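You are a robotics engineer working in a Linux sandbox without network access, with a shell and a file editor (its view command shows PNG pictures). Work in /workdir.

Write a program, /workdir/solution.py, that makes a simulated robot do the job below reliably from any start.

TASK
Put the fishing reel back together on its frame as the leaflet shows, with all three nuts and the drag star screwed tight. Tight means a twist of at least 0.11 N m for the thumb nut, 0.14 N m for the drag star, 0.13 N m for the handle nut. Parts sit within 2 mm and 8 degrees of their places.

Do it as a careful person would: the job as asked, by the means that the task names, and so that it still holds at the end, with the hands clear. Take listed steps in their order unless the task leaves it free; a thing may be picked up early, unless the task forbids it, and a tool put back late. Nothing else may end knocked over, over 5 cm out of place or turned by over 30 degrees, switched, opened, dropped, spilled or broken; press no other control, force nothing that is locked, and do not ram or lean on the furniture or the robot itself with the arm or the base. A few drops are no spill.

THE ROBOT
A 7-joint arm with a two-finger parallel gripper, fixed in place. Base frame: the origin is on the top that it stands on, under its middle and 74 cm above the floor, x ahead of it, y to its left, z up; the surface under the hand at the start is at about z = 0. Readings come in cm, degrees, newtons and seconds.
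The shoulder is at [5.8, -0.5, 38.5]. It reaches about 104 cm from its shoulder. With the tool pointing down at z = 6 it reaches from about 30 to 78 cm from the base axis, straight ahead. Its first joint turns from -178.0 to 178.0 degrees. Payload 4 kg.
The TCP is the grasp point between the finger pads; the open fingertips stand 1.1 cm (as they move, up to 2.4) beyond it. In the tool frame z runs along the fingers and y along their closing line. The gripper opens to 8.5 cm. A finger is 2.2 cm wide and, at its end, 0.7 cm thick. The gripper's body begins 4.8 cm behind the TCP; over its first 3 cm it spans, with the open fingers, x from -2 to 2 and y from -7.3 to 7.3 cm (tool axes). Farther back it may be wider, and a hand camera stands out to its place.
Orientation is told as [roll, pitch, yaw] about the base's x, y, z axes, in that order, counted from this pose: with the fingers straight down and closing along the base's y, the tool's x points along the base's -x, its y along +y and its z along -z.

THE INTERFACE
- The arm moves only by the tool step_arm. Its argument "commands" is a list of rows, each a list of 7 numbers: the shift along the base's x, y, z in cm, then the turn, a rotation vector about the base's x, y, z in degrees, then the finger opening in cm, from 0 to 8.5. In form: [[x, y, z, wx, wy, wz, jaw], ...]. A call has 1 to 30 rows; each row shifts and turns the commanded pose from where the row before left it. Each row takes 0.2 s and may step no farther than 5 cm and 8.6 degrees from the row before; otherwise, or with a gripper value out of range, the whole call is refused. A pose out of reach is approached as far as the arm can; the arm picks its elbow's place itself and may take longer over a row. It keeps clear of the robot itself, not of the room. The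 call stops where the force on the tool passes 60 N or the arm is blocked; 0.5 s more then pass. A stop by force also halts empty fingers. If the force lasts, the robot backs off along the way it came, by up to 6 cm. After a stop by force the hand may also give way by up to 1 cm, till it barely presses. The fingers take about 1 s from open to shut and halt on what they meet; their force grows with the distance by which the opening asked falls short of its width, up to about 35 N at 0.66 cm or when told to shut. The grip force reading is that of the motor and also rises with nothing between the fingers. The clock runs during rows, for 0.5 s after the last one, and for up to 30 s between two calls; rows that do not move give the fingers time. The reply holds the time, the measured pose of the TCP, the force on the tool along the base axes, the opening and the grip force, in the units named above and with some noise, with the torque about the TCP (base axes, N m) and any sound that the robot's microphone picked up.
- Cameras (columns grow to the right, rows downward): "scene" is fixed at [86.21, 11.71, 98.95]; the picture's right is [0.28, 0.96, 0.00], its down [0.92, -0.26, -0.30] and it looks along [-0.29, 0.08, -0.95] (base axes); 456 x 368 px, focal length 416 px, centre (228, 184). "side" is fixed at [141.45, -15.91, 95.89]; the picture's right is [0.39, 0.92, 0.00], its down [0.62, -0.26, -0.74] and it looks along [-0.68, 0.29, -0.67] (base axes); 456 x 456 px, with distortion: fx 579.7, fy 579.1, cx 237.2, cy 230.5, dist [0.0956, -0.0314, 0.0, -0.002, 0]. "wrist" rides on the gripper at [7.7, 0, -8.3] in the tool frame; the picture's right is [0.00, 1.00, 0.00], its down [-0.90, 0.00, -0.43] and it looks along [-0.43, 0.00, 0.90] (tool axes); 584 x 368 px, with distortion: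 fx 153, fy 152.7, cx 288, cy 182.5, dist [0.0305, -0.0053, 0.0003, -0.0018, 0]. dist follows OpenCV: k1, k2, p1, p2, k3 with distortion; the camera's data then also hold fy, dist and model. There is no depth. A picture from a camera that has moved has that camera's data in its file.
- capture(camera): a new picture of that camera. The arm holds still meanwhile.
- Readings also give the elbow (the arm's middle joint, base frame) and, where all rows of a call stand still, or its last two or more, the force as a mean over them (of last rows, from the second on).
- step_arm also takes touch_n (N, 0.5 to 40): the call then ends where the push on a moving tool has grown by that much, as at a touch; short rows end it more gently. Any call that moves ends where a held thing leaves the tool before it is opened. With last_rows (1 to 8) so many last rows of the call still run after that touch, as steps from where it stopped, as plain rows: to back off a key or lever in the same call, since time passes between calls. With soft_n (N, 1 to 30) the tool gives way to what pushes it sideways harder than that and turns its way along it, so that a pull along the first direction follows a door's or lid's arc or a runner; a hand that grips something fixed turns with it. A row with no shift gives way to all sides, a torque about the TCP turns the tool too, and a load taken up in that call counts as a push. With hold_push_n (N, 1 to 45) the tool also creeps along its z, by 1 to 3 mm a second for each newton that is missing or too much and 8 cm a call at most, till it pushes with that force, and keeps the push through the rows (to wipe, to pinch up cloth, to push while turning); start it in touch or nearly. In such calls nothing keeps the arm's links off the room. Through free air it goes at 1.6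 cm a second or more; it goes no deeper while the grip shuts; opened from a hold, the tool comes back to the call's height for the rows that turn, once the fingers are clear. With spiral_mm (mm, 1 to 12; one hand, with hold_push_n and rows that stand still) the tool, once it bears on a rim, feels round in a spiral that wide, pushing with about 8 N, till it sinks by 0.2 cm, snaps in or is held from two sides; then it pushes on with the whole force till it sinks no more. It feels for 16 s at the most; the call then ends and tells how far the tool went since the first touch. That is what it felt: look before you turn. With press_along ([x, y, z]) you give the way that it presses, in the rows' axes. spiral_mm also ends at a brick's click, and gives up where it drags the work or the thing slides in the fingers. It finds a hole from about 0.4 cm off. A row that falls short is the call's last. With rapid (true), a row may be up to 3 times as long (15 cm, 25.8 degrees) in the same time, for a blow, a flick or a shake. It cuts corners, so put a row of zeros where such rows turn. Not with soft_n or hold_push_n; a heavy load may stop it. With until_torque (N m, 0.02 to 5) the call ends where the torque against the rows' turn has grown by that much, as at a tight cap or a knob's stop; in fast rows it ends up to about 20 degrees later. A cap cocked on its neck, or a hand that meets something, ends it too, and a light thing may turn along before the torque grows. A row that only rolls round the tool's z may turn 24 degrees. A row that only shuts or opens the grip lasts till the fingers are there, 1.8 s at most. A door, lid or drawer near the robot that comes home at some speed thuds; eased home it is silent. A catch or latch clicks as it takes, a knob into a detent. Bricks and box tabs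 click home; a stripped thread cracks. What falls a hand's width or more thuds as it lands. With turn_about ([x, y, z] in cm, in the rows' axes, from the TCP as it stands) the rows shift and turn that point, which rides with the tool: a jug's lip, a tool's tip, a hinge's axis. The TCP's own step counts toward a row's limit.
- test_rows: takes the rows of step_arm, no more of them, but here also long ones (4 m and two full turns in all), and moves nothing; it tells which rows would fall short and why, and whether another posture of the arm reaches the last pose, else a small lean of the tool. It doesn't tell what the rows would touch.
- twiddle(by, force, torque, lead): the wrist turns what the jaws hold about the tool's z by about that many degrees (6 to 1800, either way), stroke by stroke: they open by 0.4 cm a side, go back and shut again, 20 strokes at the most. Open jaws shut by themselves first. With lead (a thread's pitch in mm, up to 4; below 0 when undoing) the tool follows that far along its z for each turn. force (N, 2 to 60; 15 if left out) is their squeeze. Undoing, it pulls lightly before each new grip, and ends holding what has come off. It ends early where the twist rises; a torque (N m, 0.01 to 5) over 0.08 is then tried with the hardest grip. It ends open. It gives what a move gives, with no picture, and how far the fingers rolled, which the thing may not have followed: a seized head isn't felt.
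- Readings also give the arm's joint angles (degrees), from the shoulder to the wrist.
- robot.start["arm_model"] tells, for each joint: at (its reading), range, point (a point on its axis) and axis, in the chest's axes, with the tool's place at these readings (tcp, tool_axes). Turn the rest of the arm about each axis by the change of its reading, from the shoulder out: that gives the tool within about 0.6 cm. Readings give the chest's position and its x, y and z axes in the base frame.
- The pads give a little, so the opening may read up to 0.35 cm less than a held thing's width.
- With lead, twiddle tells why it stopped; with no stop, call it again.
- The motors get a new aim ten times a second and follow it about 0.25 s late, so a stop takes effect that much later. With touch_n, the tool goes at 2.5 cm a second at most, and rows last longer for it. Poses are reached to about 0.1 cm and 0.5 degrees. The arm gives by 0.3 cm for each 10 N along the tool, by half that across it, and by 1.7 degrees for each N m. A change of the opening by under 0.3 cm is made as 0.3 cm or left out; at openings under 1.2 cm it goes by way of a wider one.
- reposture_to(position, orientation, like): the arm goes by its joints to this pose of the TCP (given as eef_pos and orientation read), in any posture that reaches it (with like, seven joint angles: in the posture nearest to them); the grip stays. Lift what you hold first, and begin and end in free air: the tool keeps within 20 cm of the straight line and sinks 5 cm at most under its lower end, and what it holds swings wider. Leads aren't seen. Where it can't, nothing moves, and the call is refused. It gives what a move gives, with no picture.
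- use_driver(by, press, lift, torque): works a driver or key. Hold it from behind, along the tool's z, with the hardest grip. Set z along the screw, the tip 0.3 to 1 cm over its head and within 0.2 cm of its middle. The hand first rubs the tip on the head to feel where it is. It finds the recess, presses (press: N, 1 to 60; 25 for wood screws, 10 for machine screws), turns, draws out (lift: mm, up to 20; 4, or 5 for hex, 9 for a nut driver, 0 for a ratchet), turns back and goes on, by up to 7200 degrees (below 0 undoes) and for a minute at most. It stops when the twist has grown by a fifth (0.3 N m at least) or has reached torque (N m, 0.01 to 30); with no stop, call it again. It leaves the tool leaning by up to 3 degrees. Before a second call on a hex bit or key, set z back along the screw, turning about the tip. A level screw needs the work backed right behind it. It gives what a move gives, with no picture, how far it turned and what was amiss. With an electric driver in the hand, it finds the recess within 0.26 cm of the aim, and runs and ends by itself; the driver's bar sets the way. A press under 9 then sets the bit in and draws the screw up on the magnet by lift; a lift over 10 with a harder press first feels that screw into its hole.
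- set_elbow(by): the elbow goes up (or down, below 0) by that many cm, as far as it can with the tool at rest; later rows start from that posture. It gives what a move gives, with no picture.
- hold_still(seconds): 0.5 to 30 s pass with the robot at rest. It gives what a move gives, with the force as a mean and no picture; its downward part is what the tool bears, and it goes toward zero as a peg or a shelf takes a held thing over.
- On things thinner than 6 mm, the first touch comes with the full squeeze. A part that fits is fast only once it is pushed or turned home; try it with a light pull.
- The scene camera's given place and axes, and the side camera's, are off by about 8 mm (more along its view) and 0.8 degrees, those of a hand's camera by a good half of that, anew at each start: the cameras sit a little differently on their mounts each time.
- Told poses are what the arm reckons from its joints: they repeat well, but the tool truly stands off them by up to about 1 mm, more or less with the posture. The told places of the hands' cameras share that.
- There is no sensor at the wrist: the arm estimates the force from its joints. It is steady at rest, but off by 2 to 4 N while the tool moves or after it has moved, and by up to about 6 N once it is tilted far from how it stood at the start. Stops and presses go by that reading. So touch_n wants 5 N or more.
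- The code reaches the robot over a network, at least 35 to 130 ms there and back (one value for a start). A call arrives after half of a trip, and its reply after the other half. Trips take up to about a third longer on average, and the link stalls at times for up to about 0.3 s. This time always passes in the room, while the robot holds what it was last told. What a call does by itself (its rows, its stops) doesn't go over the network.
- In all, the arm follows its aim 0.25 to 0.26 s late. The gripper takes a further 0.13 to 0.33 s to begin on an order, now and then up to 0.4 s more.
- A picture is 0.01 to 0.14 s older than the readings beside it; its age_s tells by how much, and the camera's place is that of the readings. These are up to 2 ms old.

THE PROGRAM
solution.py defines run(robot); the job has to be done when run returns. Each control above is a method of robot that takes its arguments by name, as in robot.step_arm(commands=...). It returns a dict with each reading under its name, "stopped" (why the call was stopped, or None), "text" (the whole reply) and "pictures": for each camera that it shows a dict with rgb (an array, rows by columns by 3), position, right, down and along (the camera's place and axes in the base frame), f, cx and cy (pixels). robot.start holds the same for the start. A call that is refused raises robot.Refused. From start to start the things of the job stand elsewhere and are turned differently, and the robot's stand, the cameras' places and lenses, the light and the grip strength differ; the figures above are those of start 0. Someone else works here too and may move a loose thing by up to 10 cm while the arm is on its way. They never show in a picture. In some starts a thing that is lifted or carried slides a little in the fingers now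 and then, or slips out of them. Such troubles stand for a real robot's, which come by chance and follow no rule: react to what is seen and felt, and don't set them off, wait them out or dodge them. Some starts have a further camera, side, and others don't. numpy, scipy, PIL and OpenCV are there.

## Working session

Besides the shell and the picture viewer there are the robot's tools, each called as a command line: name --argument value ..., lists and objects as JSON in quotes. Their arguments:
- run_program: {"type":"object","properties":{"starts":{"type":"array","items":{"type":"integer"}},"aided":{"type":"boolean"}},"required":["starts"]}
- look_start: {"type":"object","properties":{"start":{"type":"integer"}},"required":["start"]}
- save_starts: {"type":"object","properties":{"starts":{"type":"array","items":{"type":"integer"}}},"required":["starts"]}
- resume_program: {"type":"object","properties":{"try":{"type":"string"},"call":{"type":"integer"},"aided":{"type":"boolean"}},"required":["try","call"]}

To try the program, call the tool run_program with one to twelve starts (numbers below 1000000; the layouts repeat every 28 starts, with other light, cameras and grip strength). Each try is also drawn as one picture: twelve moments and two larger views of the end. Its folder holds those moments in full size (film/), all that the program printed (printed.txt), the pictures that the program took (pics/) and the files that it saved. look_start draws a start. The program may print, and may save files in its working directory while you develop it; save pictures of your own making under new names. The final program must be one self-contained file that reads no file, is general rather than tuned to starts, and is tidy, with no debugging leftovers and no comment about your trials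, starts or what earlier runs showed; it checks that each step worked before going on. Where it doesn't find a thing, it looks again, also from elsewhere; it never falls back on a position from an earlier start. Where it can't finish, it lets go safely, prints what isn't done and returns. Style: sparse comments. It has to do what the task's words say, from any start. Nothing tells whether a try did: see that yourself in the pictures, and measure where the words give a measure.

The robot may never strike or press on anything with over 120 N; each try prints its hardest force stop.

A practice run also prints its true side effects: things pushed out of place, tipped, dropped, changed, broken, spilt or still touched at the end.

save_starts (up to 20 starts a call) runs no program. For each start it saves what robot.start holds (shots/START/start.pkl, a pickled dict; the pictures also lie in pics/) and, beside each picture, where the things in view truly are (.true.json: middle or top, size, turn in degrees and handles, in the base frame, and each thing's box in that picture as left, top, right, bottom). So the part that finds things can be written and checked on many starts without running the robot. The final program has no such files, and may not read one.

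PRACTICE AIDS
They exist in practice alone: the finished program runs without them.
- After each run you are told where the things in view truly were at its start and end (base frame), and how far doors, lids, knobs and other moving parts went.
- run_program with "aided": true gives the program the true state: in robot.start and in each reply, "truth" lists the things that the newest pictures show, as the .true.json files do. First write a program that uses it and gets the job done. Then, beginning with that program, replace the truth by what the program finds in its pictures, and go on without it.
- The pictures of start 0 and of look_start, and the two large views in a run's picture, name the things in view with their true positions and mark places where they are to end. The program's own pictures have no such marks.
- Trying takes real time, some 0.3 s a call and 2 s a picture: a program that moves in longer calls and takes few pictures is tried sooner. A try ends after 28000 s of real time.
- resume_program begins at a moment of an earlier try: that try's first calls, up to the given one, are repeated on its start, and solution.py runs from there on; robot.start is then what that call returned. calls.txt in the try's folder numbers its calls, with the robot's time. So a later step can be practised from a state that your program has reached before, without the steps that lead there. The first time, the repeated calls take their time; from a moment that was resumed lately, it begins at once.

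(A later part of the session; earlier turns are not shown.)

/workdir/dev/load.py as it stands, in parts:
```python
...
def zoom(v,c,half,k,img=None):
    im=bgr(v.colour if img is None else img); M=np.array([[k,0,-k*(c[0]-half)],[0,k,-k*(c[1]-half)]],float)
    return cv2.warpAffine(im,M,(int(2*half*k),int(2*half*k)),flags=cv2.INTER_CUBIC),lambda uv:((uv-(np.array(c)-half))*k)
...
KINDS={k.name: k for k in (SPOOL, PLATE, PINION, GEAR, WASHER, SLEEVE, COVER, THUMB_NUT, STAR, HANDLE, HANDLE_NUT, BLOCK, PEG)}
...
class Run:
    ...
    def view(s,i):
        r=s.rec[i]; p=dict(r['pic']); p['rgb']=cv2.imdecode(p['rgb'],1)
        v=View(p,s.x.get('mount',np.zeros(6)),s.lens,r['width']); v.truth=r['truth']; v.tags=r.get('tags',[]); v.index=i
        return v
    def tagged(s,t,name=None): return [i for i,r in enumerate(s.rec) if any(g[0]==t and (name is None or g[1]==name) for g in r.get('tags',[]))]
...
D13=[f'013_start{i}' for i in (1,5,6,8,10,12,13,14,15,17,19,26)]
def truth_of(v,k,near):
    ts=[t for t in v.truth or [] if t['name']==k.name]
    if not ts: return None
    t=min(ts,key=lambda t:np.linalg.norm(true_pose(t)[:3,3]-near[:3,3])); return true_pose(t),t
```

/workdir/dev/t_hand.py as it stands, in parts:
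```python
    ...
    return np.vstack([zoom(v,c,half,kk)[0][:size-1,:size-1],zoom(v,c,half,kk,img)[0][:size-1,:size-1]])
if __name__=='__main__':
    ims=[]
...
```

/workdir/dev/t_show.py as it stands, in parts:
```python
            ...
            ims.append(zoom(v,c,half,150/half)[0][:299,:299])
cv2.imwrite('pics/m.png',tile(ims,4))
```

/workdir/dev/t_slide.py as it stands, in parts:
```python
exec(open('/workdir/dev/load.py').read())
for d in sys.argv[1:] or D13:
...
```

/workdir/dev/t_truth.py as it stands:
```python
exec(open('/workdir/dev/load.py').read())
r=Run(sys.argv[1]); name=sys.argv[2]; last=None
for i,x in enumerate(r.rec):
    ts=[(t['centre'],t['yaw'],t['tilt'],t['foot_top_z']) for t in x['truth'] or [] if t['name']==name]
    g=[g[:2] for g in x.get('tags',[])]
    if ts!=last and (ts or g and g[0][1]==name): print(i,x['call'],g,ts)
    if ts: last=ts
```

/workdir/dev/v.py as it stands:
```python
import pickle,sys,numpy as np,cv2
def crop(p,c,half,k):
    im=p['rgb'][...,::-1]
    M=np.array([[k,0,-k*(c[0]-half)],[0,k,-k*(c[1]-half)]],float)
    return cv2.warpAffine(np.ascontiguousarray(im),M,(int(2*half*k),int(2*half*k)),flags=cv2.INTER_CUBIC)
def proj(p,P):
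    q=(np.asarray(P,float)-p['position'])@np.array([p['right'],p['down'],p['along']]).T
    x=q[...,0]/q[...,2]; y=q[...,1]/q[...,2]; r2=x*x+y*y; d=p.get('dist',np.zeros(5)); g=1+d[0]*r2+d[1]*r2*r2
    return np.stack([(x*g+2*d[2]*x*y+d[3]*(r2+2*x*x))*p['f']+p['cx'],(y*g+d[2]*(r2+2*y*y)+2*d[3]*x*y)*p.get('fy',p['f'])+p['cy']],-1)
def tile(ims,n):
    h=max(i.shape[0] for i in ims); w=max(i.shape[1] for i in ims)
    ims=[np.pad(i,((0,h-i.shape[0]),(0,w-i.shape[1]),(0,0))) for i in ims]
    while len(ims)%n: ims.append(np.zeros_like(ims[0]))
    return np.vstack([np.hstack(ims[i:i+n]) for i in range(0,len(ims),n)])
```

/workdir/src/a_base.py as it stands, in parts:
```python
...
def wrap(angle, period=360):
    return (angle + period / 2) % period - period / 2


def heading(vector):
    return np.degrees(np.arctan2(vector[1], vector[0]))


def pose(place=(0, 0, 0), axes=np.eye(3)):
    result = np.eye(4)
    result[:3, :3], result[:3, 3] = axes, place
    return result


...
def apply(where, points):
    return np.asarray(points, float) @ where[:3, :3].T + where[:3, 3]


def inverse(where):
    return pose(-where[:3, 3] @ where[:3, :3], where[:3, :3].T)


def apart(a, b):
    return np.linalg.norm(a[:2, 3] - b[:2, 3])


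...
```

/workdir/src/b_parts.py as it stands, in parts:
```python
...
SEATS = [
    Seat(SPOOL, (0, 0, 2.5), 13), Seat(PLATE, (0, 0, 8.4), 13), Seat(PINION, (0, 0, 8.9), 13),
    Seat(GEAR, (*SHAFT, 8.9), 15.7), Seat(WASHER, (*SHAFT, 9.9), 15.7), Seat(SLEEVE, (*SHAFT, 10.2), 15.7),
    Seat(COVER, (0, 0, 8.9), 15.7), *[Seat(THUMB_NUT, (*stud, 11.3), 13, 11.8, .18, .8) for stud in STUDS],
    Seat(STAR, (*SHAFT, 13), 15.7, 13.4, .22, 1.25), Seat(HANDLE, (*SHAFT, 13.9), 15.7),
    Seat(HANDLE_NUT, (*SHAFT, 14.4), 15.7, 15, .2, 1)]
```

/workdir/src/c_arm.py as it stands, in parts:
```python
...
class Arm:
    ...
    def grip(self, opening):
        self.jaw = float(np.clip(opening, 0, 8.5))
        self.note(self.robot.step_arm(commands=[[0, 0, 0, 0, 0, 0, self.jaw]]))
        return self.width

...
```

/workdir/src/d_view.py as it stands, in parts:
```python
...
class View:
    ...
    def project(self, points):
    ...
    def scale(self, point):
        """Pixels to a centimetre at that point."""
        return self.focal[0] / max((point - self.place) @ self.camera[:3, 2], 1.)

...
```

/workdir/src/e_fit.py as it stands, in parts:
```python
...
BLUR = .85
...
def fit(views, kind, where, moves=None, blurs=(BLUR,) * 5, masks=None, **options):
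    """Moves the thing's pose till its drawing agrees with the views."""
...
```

```bash
cd /workdir; for s in 12 20; do grep -B3 "DROPPED" runs/014_start$s/log.txt | sed 's/ q \[[^]]*\]//' | cut -c1-200; done; for n in "main gear" "drag sleeve" "side cover"; do python dev/t_truth.py 014_start12 "$n" | cut -c1-150 | tail -2; done;  for n in "thumb nut" "paddle handle"; do python dev/t_truth.py 014_start20 "$n" | cut -c1-190 | grep -A3 "^7[3-6]\|^9[2-5]"; done; grep -v " \. " runs/014_start25/log.txt | sed -n 1,45p | cut -c1-150; python dev/t_truth.py 014_start25 "line spool" | head -5
```

```text
[272s #126 p42 r476]    . step 1  p [48.69, 18.48, 7.27] o [0.3, 0.1, -135.0] F [0.2, -0.8, -0.9] w 0.0 g 23.9 
[274s #127 p42 r478]    . repo 0  p [45.0, 29.02, 22.61] o [0.6, 0.0, -120.0] F [0.2, -1.1, -1.6] w 0.0 g 23.8 
[275s #128 p42 r479]    . step 1  p [44.98, 28.97, 19.48] o [0.5, -0.1, -120.1] F [0.2, -1.8, -0.6] w 0.0 g 24.4 
[275s #128 p42 r479] DROPPED main gear
--
[341s #169 p53 r567]    . repo 0  p [44.94, 28.88, 20.33] o [0.2, 0.3, -135.3] F [1.6, 0.6, -2.1] w 1.4 g 29.7 
[341s #170 p54 r569] feel hover drag sleeve [-0.07  0.07 -0.  ] 0.0 score 0.266 foot [44.88 29.04 17.05]
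[344s #171 p54 r573]    . repo 0  p [70.43, 5.24, 14.82] o [0.0, 0.0, -162.6] F [1.5, -1.7, -1.1] w 0.0 g 24.7 ['heard: thud', 'stopped: the held thing left the tool; the commanded pose is now the mea
[344s #171 p54 r573] DROPPED drag sleeve
--
[361s #185 p57 r596]    . step 1  p [46.94, 8.68, 7.06] o [0.0, 0.0, -163.6] F [0.1, -1.2, -2.1] w 0.0 g 24.0 ['stopped in row 1: the held thing left the tool; the commanded pose is now the measured o
[364s #186 p57 r599]    . repo 0  p [44.91, 28.92, 28.13] o [0.0, -0.1, -135.0] F [1.3, -0.4, -1.5] w 0.0 g 24.0 
[365s #187 p57 r600]    . step 2  p [44.94, 28.96, 22.1] o [-0.1, -0.1, -135.0] F [1.6, -1.9, 0.1] w 0.0 g 24.4 
[365s #187 p57 r600] DROPPED side cover
[468s #221 p75 r756] feel hover thumb nut [ 0.02 -0.03 -0.  ] 0.0 score 0.498 foot [33.96 25.05 17.  ]
[470s #222 p75 r760]    . repo 0  p [48.54, 16.54, 19.64] o [-0.1, -0.2, -164.3] F [-0.1, -1.2, -0.6] w 0.0 g 26.4 ['heard: thud', 'stopped: the held thing left the tool; the commanded pose is now the
[471s #223 p75 r762]    . step 1  p [48.99, 16.12, 19.57] o [-0.1, -0.1, -165.1] F [-0.6, -1.2, 0.1] w 0.0 g 26.9 
[471s #223 p75 r762] DROPPED thumb nut
--
[584s #283 p94 r899]    . step 3  p [39.26, 12.14, 12.73] o [0.0, -0.1, -168.3] F [1.0, -0.7, -0.5] w 0.0 g 27.0 ['stopped in row 3: the held thing left the tool; the commanded pose is now the measure
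[586s #284 p94 r901]    . repo 0  p [38.53, 26.23, 22.49] o [0.0, -0.2, -151.4] F [0.3, 0.4, -0.1] w 0.0 g 26.1 
[587s #285 p94 r902]    . step 1  p [38.5, 26.21, 19.38] o [0.0, -0.3, -151.5] F [0.1, 0.1, 0.6] w 0.0 g 26.1 
[587s #285 p94 r902] DROPPED paddle handle
41 123 [('grip', 'main gear')] [([48.7, 18.4, 0.5], 153.0, 0, [0.0, 1.0])]
42 130 [('look', 'drag washer')] [([48.7, 18.5, 0.5], 153.0, 0, [0.0, 1.0])]
53 170 [('hover', 'drag sleeve')] [([45.0, 28.9, 18.4], -41.0, 0, [17.0, 19.8])]
54 173 [('look', 'side cover')] [([71.4, -9.4, 1.0], -112.0, 105, [-1.2, 3.2])]
56 183 [('grip', 'side cover')] [([47.4, 8.5, 1.9], 61.0, 0, [0.0, 3.7])]
57 189 [('look', 'thumb nut')] [([47.3, 8.5, 1.9], 63.0, 0, [0.0, 3.7])]
73 216 [('grip', 'thumb nut')] [([37.4, 37.2, 0.8], 40.0, 1, [0.0, 1.5]), ([36.9, -14.4, 0.8], -58.0, 0, [0.0, 1.5])]
74 221 [('hover', 'thumb nut')] [([34.0, 25.0, 17.8], 25.0, 1, [17.0, 18.5]), ([36.9, -14.4, 0.8], -58.0, 0, [0.0, 1.5])]
75 225 [('look', 'thumb nut')] [([50.3, 19.2, 0.8], -121.0, 180, [0.0, 1.5]), ([36.9, -14.4, 0.8], -58.0, 0, [0.0, 1.5])]
78 237 [('hover', 'thumb nut')] [([50.3, 19.2, 0.8], -121.0, 180, [0.0, 1.5]), ([34.0, 25.1, 17.7], 1.0, 0, [17.0, 18.5])]
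79 239 [('hover', 'thumb nut')] [([50.3, 19.2, 0.8], -121.0, 180, [0.0, 1.5]), ([37.0, -17.0, 14.9], -73.0, 1, [14.1, 15.7])]
80 242 [('fallen', 'thumb nut')] [([50.3, 19.2, 0.8], -121.0, 180, [0.0, 1.5]), ([34.8, -14.2, 0.9], 91.0, 90, [-0.3, 2.0])]
93 281 [('grip', 'paddle handle')] [([34.3, 11.2, 1.6], 11.0, 0, [0.0, 3.1])]
94 287 [('look', 'handle nut')] [([35.4, 11.4, 1.6], 14.0, 0, [0.0, 3.1])]
[46s #19 p9 r57] calibrated [ 0.1  -0.   -0.54 -0.09  0.02 -0.51] [50.1   8.94] 0.224 0.096 46 leaflet [40.36 42.6 ] -2.776 12.642
[84s #31 p15 r220] found bridge plate [16.75 26.99  0.  ] 110.118 1.0 0.784
[84s #31 p15 r220] found paddle handle [67.4  -2.69  0.  ] 111.985 1.0 0.642
[84s #31 p15 r220] found line spool [42.22 -1.98  0.  ] 0.0 1.0 0.687
[84s #31 p15 r220] found side cover [66.16 22.76  0.  ] -100.932 1.0 0.601
[84s #31 p15 r220] found spool block [31.09 16.87  0.  ] 0.484 1.0 0.608
[84s #31 p15 r220] found drag star [90.05  1.29  0.  ] 29.866 1.0 0.624
[84s #31 p15 r220] found washer peg [17.76 -8.79  0.  ] 54.74 1.0 0.582
[84s #31 p15 r220] found drag washer [17.76 -8.79  1.5 ] 54.74 1.0 0.582
[84s #31 p15 r220] found drag sleeve [ 53.5  -11.94   0.  ] 0.0 1.0 0.596
[84s #31 p15 r220] found pinion [61.75 13.13  0.  ] 0.0 1.0 0.556
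[84s #31 p15 r227] found thumb nut [74.32  1.87  0.  ] 0.0 1.0 0.732
[84s #31 p15 r227] found thumb nut [83.65  4.02  0.  ] 0.0 1.0 0.655
[84s #31 p15 r227] found handle nut [57.34  0.35  0.  ] 0.0 1.0 0.538
[84s #31 p15 r227] found main gear [38.89 10.34  0.  ] 0.0 1.0 0.512
[116s #33 p16 r255] confirm line spool [42.17 -1.97  0.  ] moved 0.045 up 1.0 score 0.75
[116s #33 p16 r258] grasp line spool direct True tilt 0.0 opening 1.88 of 12 r 36.237
[121s #36 p17 r264] confirm line spool [42.16 -1.98  0.  ] moved 0.016 up 1.0 score 0.148
[121s #36 p17 r264] TROUBLE the line spool has moved
[123s #38 p18 r272] confirm line spool [39.94 -2.41  0.  ] moved 2.276 up 1.0 score 0.146
[123s #38 p18 r272] SEEK line spool [42.17 -1.97  0.  ]
[395s #144 p68 r622] TROUBLE the line spool was not found
[662s #246 p116 r920] TROUBLE the line spool was not found
[676s #249 p117 r931] confirm bridge plate [16.93 27.    0.  ] moved 0.177 up 1.0 score 0.848
[676s #249 p117 r931] grasp bridge plate direct True tilt 0.0 opening 1.9 of 12 r 29.133
[686s #253 p118 r940] confirm bridge plate [16.92 27.01  0.  ] moved 0.011 up 1.0 score 0.773
[694s #260 p119 r948] feel grip bridge plate [ 0.01  0.11 -0.  ] -2.33 score 0.407 foot [16.92 27.01  0.  ]
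[701s #265 p120 r958] feel hover bridge plate [ 0.07 -0.11  0.  ] 1.049 score 0.305 foot [50.12  8.98 17.01]
[705s #267 p121 r964] feel hover bridge plate [ 0.02 -0.02 -0.  ] -0.309 score 0.42 foot [ 35.23 -24.     9.19]
[706s #268 p121 r966] LETGO bridge plate [ 35.1  -24.06   9.17]
[722s #273 p123 r979] FELL {'name': 'bridge plate', 'centre': [37.0, -26.7, 3.7], 'size': [8.8, 9.6, 7.3], 'yaw': 7.0, 'tilt': 0, 'foot_top_z': [0.0, 
[734s #278 p125 r990] confirm pinion [61.76 13.09  0.  ] moved 0.048 up 1.0 score 0.642
[734s #278 p125 r991] confirm side cover [66.1  22.71  0.  ] moved 0.071 up 1.0 score 0.668
[734s #278 p125 r991] grasp pinion direct True tilt 0.0 opening 2.62 of 12 r 57.285
[742s #282 p126 r998] confirm pinion [61.77 13.1   0.  ] moved 0.013 up 1.0 score 0.545
[747s #287 p127 r1004] feel grip pinion [0.05 0.07 0.  ] 0.0 score 0.251 foot [61.77 13.1   0.  ]
[753s #292 p128 r1014] feel hover pinion [ 0.04  0.04 -0.  ] 0.0 score 0.286 foot [50.06  8.89 17.  ]
[756s #294 p129 r1021] feel hover pinion [-0.03 -0.06 -0.  ] 0.0 score 0.361 foot [ 65.13 -27.21  14.78]
[758s #295 p129 r1022] LETGO pinion [ 65.1  -27.06  14.74]
[771s #299 p131 r1035] FELL {'name': 'pinion', 'centre': [62.0, -32.0, 0.7], 'size': [1.6, 1.5, 1.4], 'yaw': -13.0, 'tilt': 90, 'foot_top_z': [0.0, 1.
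[780s #303 p133 r1043] confirm main gear [38.87 10.43  0.  ] moved 0.097 up 1.0 score 0.563
[780s #303 p133 r1045] grasp main gear direct True tilt 0.0 opening 4.55 of 49 r 34.491
[784s #306 p134 r1049] confirm main gear [38.87 10.42  0.  ] moved 0.012 up 1.0 score 0.563
[792s #313 p135 r1056] feel grip main gear [-0.    0.03 -0.  ] 0.0 score 0.52 foot [38.87 10.42  0.  ]
[799s #318 p136 r1067] feel hover main gear [ 0.   -0.04  0.  ] 0.0 score 0.578 foot [50.07  8.96 16.92]
0 3 [] [([42.1, -1.9, 4.1], 87.0, 0, [0.0, 8.1])]
16 36 [('pre', 'line spool')] [([37.9, -4.8, 2.9], 125.0, 90, [-1.2, 7.0])]
```

```bash
cd /workdir; rm -f pics/m.png; cat >> dev/load.py <<'EOF'
D14=[f'014_start{i}' for i in (1,8,11,12,19,20,21,23,25,18,3,7)]
EOF
cat > dev/t_lying.py <<'EOF'
exec(open('/workdir/dev/load.py').read())
items=[]
for d in D14:
    r=Run(d)
    for i in r.tagged('lying'):
        x=r.rec[i]; g=x['tags'][0]; ts=[t for t in x['truth'] if t['name']==g[1]]
        if not ts: continue
        t=min(ts,key=lambda t:np.linalg.norm(np.array(t['centre'][:2])-g[2][:2,3]))
        if t['tilt']>5 and t['centre'][2]>0: items.append((g[1],t['tilt'],d,i,t))
items.sort(key=lambda x:x[:2]); ims=[]
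for n,tilt,d,i,t in items:
    r=Run(d); v=r.view(i); c=v.project(np.array(t['centre'])); half=max(16,KINDS[n].radius*v.scale(np.array(t['centre']))*1.6)
    im=zoom(v,c,half,90/half)[0][:179,:179].copy(); cv2.putText(im,f'{n.split()[-1]} {tilt} {d[9:]}:{i}',(2,12),0,.42,(0,255,255),1); ims.append(im)
cv2.imwrite('pics/m.png',tile(ims,7))
EOF
python dev/t_lying.py
```

```text
(no output)
```

View /workdir/pics/m.png

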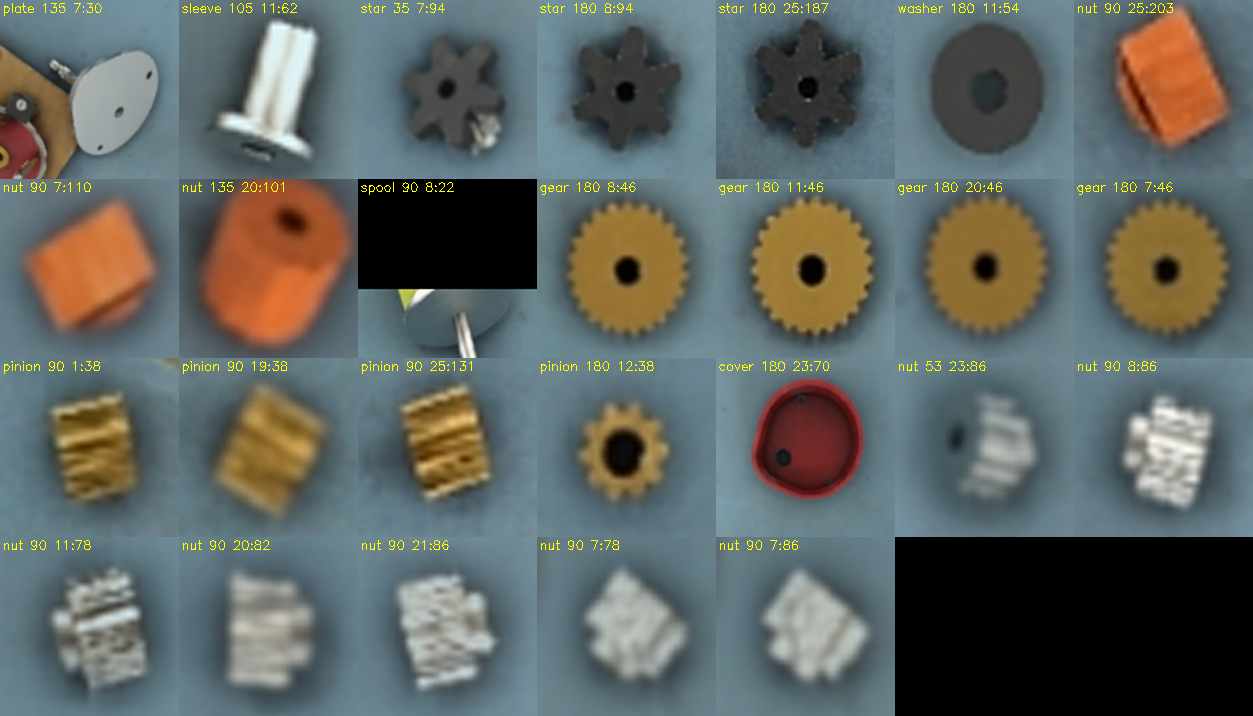

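```bash
cd /workdir; rm -f pics/m.png; cat > dev/t_crop.py <<'EOF'
exec(open('/workdir/dev/load.py').read())
def crops(spec,name,size=180,k=1.7):
    ims=[]
    for d,idx in spec:
        r=Run(d)
        for i in idx:
            v=r.view(i)
            for t in v.truth or []:
                if t['name']==name:
                    P=np.array(t['centre']); c=v.project(P)
                    if v.scale(P)<4.5 or not (10<c[0]<574 and 10<c[1]<358): continue
                    half=max(12,KINDS[name].radius*v.scale(P)*k)
                    im=zoom(v,c,half,size/2/half)[0][:size-1,:size-1].copy(); cv2.putText(im,f"{t['tilt']} {d[9:]}:{i}",(2,12),0,.42,(0,255,255),1); ims.append(im)
    return ims
if __name__=='__main__':
    ims=crops([('014_start20',[71,72,73,74,75,76,77,81,82]),('014_start23',[83,84,85,86]),('014_start21',[79,80,81,82,86]),('014_start7',[71,72,73,74,75,78,79,80])],'thumb nut')
    cv2.imwrite('pics/m.png',tile(ims[:28],7))
EOF
python dev/t_crop.py
```

```text
(no output)
```

View /workdir/pics/m.png

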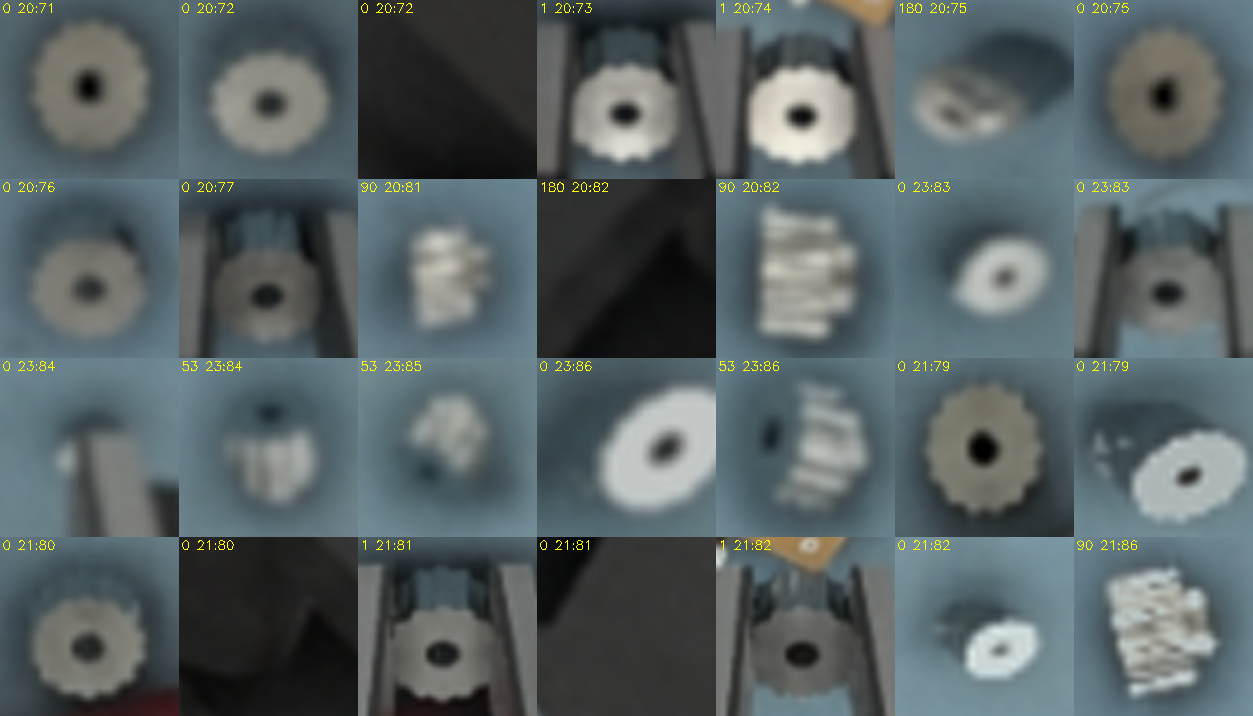

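```bash
cd /workdir; cat > dev/t_bias.py <<'EOF'
exec(open('/workdir/dev/load.py').read())
import collections
R=collections.defaultdict(list)
for d in D13:
    r=Run(d); F=r.x['frame']; pre=grip=None
    for i,x in enumerate(r.rec):
        for g in x.get('tags',[]):
            if g[0] in('grip','hover','in'):
                p=x['pic']; axes=Rotation.from_matrix(np.transpose([p['right'],p['down'],p['along']])).as_matrix(); tool=pose(p['position'],axes)@inverse(r.lens)
                held=inverse(tool)@g[2]
                if g[0]=='grip': h0=held
                if g[0]=='hover': h1=held
                if g[0]=='in':
                    k=KINDS[g[1]]; seat=min((s for s in SEATS if s.kind is k),key=lambda s:apart(F@pose(s.place),g[2])); P=(F@pose(seat.place))[:3,3]
                    def err(h):
                        e=(tool@h)[:3,3]-P; e[2]=0; ax=tool[:3,0]*(1,1,0); ax/=np.linalg.norm(ax); return [e@ax,e@tool[:3,1]]
                    ysym=h0.copy(); ysym[1,3]-=apply(h0,k.grip.place)[1]
                    R[k.name].append(err(h0)+err(h1)+err(held)+err(ysym)[1:]+[np.degrees(np.arccos(-tool[2,2]))])
for k,v in R.items():
    v=np.array(v); print(f'{k:14s}',len(v),'mean',v.mean(0)[:7].round(2),'sd',v.std(0)[:7].round(2))
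print(np.array(R['paddle handle']).round(2)); print(np.array(R['drag washer']).round(2))
EOF
python dev/t_bias.py; grep -h -o "the tool went since.*" runs/013_start1*/log.txt | head -5; grep -h "SPIRAL" runs/013_start*/log.txt | awk '{print $6,$7}' | sort | uniq -c
```

```text
line spool     12 mean [ 0.04 -0.01  0.07  0.    0.01  0.   -0.04] sd [0.06 0.05 0.08 0.07 0.03 0.04 0.08]
bridge plate   12 mean [ 0.01  0.01  0.04  0.02  0.04  0.01 -0.01] sd [0.07 0.1  0.09 0.12 0.08 0.06 0.13]
pinion         12 mean [0.01 0.01 0.04 0.03 0.01 0.01 0.01] sd [0.04 0.07 0.07 0.08 0.04 0.03 0.06]
main gear      12 mean [ 0.07 -0.01  0.05 -0.02  0.05 -0.01 -0.03] sd [0.08 0.09 0.08 0.1  0.07 0.06 0.09]
drag washer    12 mean [-0.03 -0.    0.11 -0.01  0.06 -0.01 -0.02] sd [0.07 0.04 0.09 0.05 0.06 0.02 0.07]
drag sleeve    12 mean [ 0.04  0.02  0.03 -0.01  0.03  0.02 -0.02] sd [0.07 0.15 0.09 0.18 0.08 0.1  0.16]
side cover     12 mean [ 0.01  0.01  0.02  0.01  0.   -0.   -0.03] sd [0.04 0.08 0.07 0.12 0.04 0.02 0.09]
thumb nut      24 mean [-0.   -0.01  0.02 -0.   -0.02  0.   -0.02] sd [0.04 0.07 0.05 0.07 0.03 0.05 0.06]
drag star      10 mean [-0.01 -0.02 -0.    0.02 -0.03  0.02  0.  ] sd [0.09 0.1  0.07 0.14 0.12 0.1  0.11]
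paddle handle  7 mean [-0.03 -0.02 -0.08 -0.04 -0.18 -0.02 -0.02] sd [0.08 0.11 0.13 0.14 0.17 0.14 0.06]
handle nut     7 mean [-0.01  0.02  0.01  0.02  0.04  0.02  0.02] sd [0.05 0.15 0.04 0.13 0.09 0.13 0.06]
[[-0.01 -0.02 -0.08  0.01 -0.05  0.02  0.04 30.56]
 [ 0.01  0.02 -0.05 -0.01 -0.24 -0.03  0.01  0.78]
 [-0.14 -0.17 -0.25 -0.32 -0.3  -0.27 -0.08  0.81]
 [-0.01 -0.05  0.11 -0.02  0.05  0.05 -0.06  0.45]
 [ 0.07 -0.05  0.08 -0.12  0.02 -0.02 -0.07 15.97]
 [-0.15 -0.09 -0.22 -0.02 -0.4  -0.09 -0.07  0.17]
 [ 0.    0.21 -0.17  0.18 -0.35  0.22  0.06  0.42]]
[[ 0.11  0.04  0.14 -0.02  0.16  0.04  0.03  0.2 ]
 [-0.06 -0.04  0.07 -0.02  0.01  0.    0.01  0.17]
 [-0.09  0.01  0.09 -0.01  0.05 -0.02  0.01  0.23]
 [-0.01 -0.02  0.22 -0.03  0.05 -0.   -0.06  0.2 ]
 [-0.2  -0.01 -0.08  0.04  0.03 -0.01  0.18  0.38]
 [-0.02 -0.01  0.08 -0.    0.01 -0.01 -0.13  0.09]
 [-0.05  0.01  0.17  0.05  0.02 -0.03 -0.02  0.39]
 [-0.08 -0.01  0.13 -0.02  0.05 -0.02 -0.03  0.09]
 [ 0.05  0.04  0.24  0.07  0.04 -0.03 -0.02 16.01]
 [ 0.01  0.02  0.01 -0.09  0.02  0.03 -0.09 30.28]
 [ 0.02  0.07  0.12  0.03  0.07 -0.02 -0.08 16.13]
 [ 0.01 -0.11  0.19 -0.1   0.19 -0.05 -0.    0.17]]
the tool went since the first touch: [0.14, 0.01, -2.66]', 'stopped in row 3: it sank and bears again, or is held from two sides; the commanded pose is now the measured one']
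the tool went since the first touch: [0.22, -0.19, -0.22]']
the tool went since the first touch: [-0.36, 0.01, -2.29]', 'stopped in row 3: it sank and bears again, or is held from two sides; the commanded pose is now the measured one']
the tool went since the first touch: [-0.39, 0.01, -1.76]', 'stopped in row 3: it sank and bears again, or is held from two sides; the commanded pose is now the measured one']
the tool went since the first touch: [-0.21, 0.12, -0.67]', 'stopped in row 3: it sank and bears again, or is held from two sides; the commanded pose is now the measured one']
      4 bridge plate
      4 drag sleeve
      5 drag star
      2 drag washer
      4 handle nut
      4 main gear
      4 paddle handle
      1 thumb nut
```

```bash
cd /workdir; cat > dev/t_yaw.py <<'EOF'
exec(open('/workdir/dev/load.py').read())
import collections
R=collections.defaultdict(list)
for d in D13+D14:
    r=Run(d); n=0
    for i,x in enumerate(r.rec):
        for g in x.get('tags',[]):
            if g[0] in('grip','hover') and g[1] in('bridge plate','side cover','paddle handle'):
                v=r.view(i); k=KINDS[g[1]]; t=truth_of(v,k,g[2]); held=inverse(v.tool)@g[2]
                if g[0]=='grip': h0=held; n=0; continue
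                n+=1
                if n>1 or t is None: continue
                h2=inverse(v.tool)@fit([v],k,g[2],blurs=(1.5,1.2,1)+(BLUR,)*4)
                R[k.name].append([wrap(heading((v.tool@h)[:3,0])-t[1]['yaw'],180) for h in (h0,held,h2)])
for k,v in R.items():
    v=np.array(v); print(k,len(v),v.mean(0),v.std(0),abs(v).max(0))
EOF
python dev/t_yaw.py; grep -B12 -A3 "no clear way" runs/013_start26/log.txt | sed 's/ q \[[^]]*\]//' | cut -c1-170 | head -24
```

```text
bridge plate 24 [0.15  0.318 0.208] [0.709 0.861 0.674] [1.809 1.283 1.309]
side cover 20 [0.118 0.239 0.21 ] [0.397 0.745 0.748] [0.783 1.499 1.58 ]
paddle handle 13 [2.107 0.778 1.112] [11.237  9.371  9.377] [27.796 17.866 16.61 ]
[1065s #356 p83 r2186] grasp paddle handle direct False tilt 30.0 opening 2.9 of 17 r 10.758
[1067s #357 p83 r2187]    . step 1  p [15.89, 6.73, 15.49] o [0.2, -30.1, -145.9] F [0.9, -2.4, -2.9] w 2.85 g 0.1 ['mean force: [0.82, -2.48, -2.89]']
[1069s #358 p83 r2189]    . repo 0  p [20.04, 4.14, 7.53] o [-0.1, -29.8, -139.3] F [2.4, -1.7, 0.8] w 2.85 g 0.0 
[1069s #359 p84 r2191] confirm paddle handle [14.9  6.1  0. ] moved 0.054 up 1.0 score 0.584
[1070s #360 p84 r2192]    . step 1  p [19.81, 4.05, 7.12] o [0.1, -30.3, -138.8] F [2.0, -1.5, 1.7] w 2.85 g 0.0 
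[1071s #361 p84 r2193]    . step 1  p [19.81, 4.05, 7.13] o [0.0, -29.7, -139.3] F [1.0, -2.2, -0.2] w 2.85 g 0.1 
[1072s #362 p84 r2193]    . step 1  p [19.82, 4.05, 7.14] o [0.0, -29.7, -138.8] F [1.5, -2.5, -0.2] w 2.85 g 0.1 
[1074s #363 p84 r2195]    . step 4 {'touch_n': 8.0} p [18.28, 2.76, 3.64] o [0.0, -29.9, -138.8] F [0.7, -2.0, -0.6] w 2.85 g 0.0 
[1075s #364 p84 r2197]    . step 1  p [18.29, 2.78, 3.64] o [0.0, -29.8, -138.8] F [1.1, -1.9, -0.6] w 1.82 g 31.5 ['mean force: [0.88, -2.02, -0.39]']
[1075s #365 p85 r2198] feel grip paddle handle [ 0.02 -0.02 -0.01] 0.058 score 0.497 foot [14.9  6.1  0. ]
[1077s #366 p85 r2201]    . step 3  p [18.32, 2.74, 4.82] o [0.0, -29.8, -138.8] F [2.0, -4.1, -2.3] w 1.82 g 31.1 
[1077s #366 p85 r2201] STAGE paddle handle [40.81 19.7   0.  ]
[1077s #366 p85 r2201] TROUBLE no clear way for the arm
[1077s #366 p85 r2201] STAGE paddle handle [40.81 19.7   0.  ]
[1077s #366 p85 r2202] TROUBLE no clear way for the arm
[1077s #366 p85 r2202] STAGE paddle handle [40.81 19.7   0.  ]
[1077s #366 p85 r2202] TROUBLE no clear way for the arm
[1077s #366 p85 r2203] STAGE paddle handle [40.81 19.7   0.  ]
[1077s #366 p85 r2203] TROUBLE no clear way for the arm
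[1077s #366 p85 r2203] STAGE paddle handle [40.81 19.7   0.  ]
[1077s #366 p85 r2203] TROUBLE no clear way for the arm
[1077s #366 p85 r2203] Traceback (most recent call last):
  File "solution.py", line 1322, in run
    try: dev_main(Proxy(robot))
```

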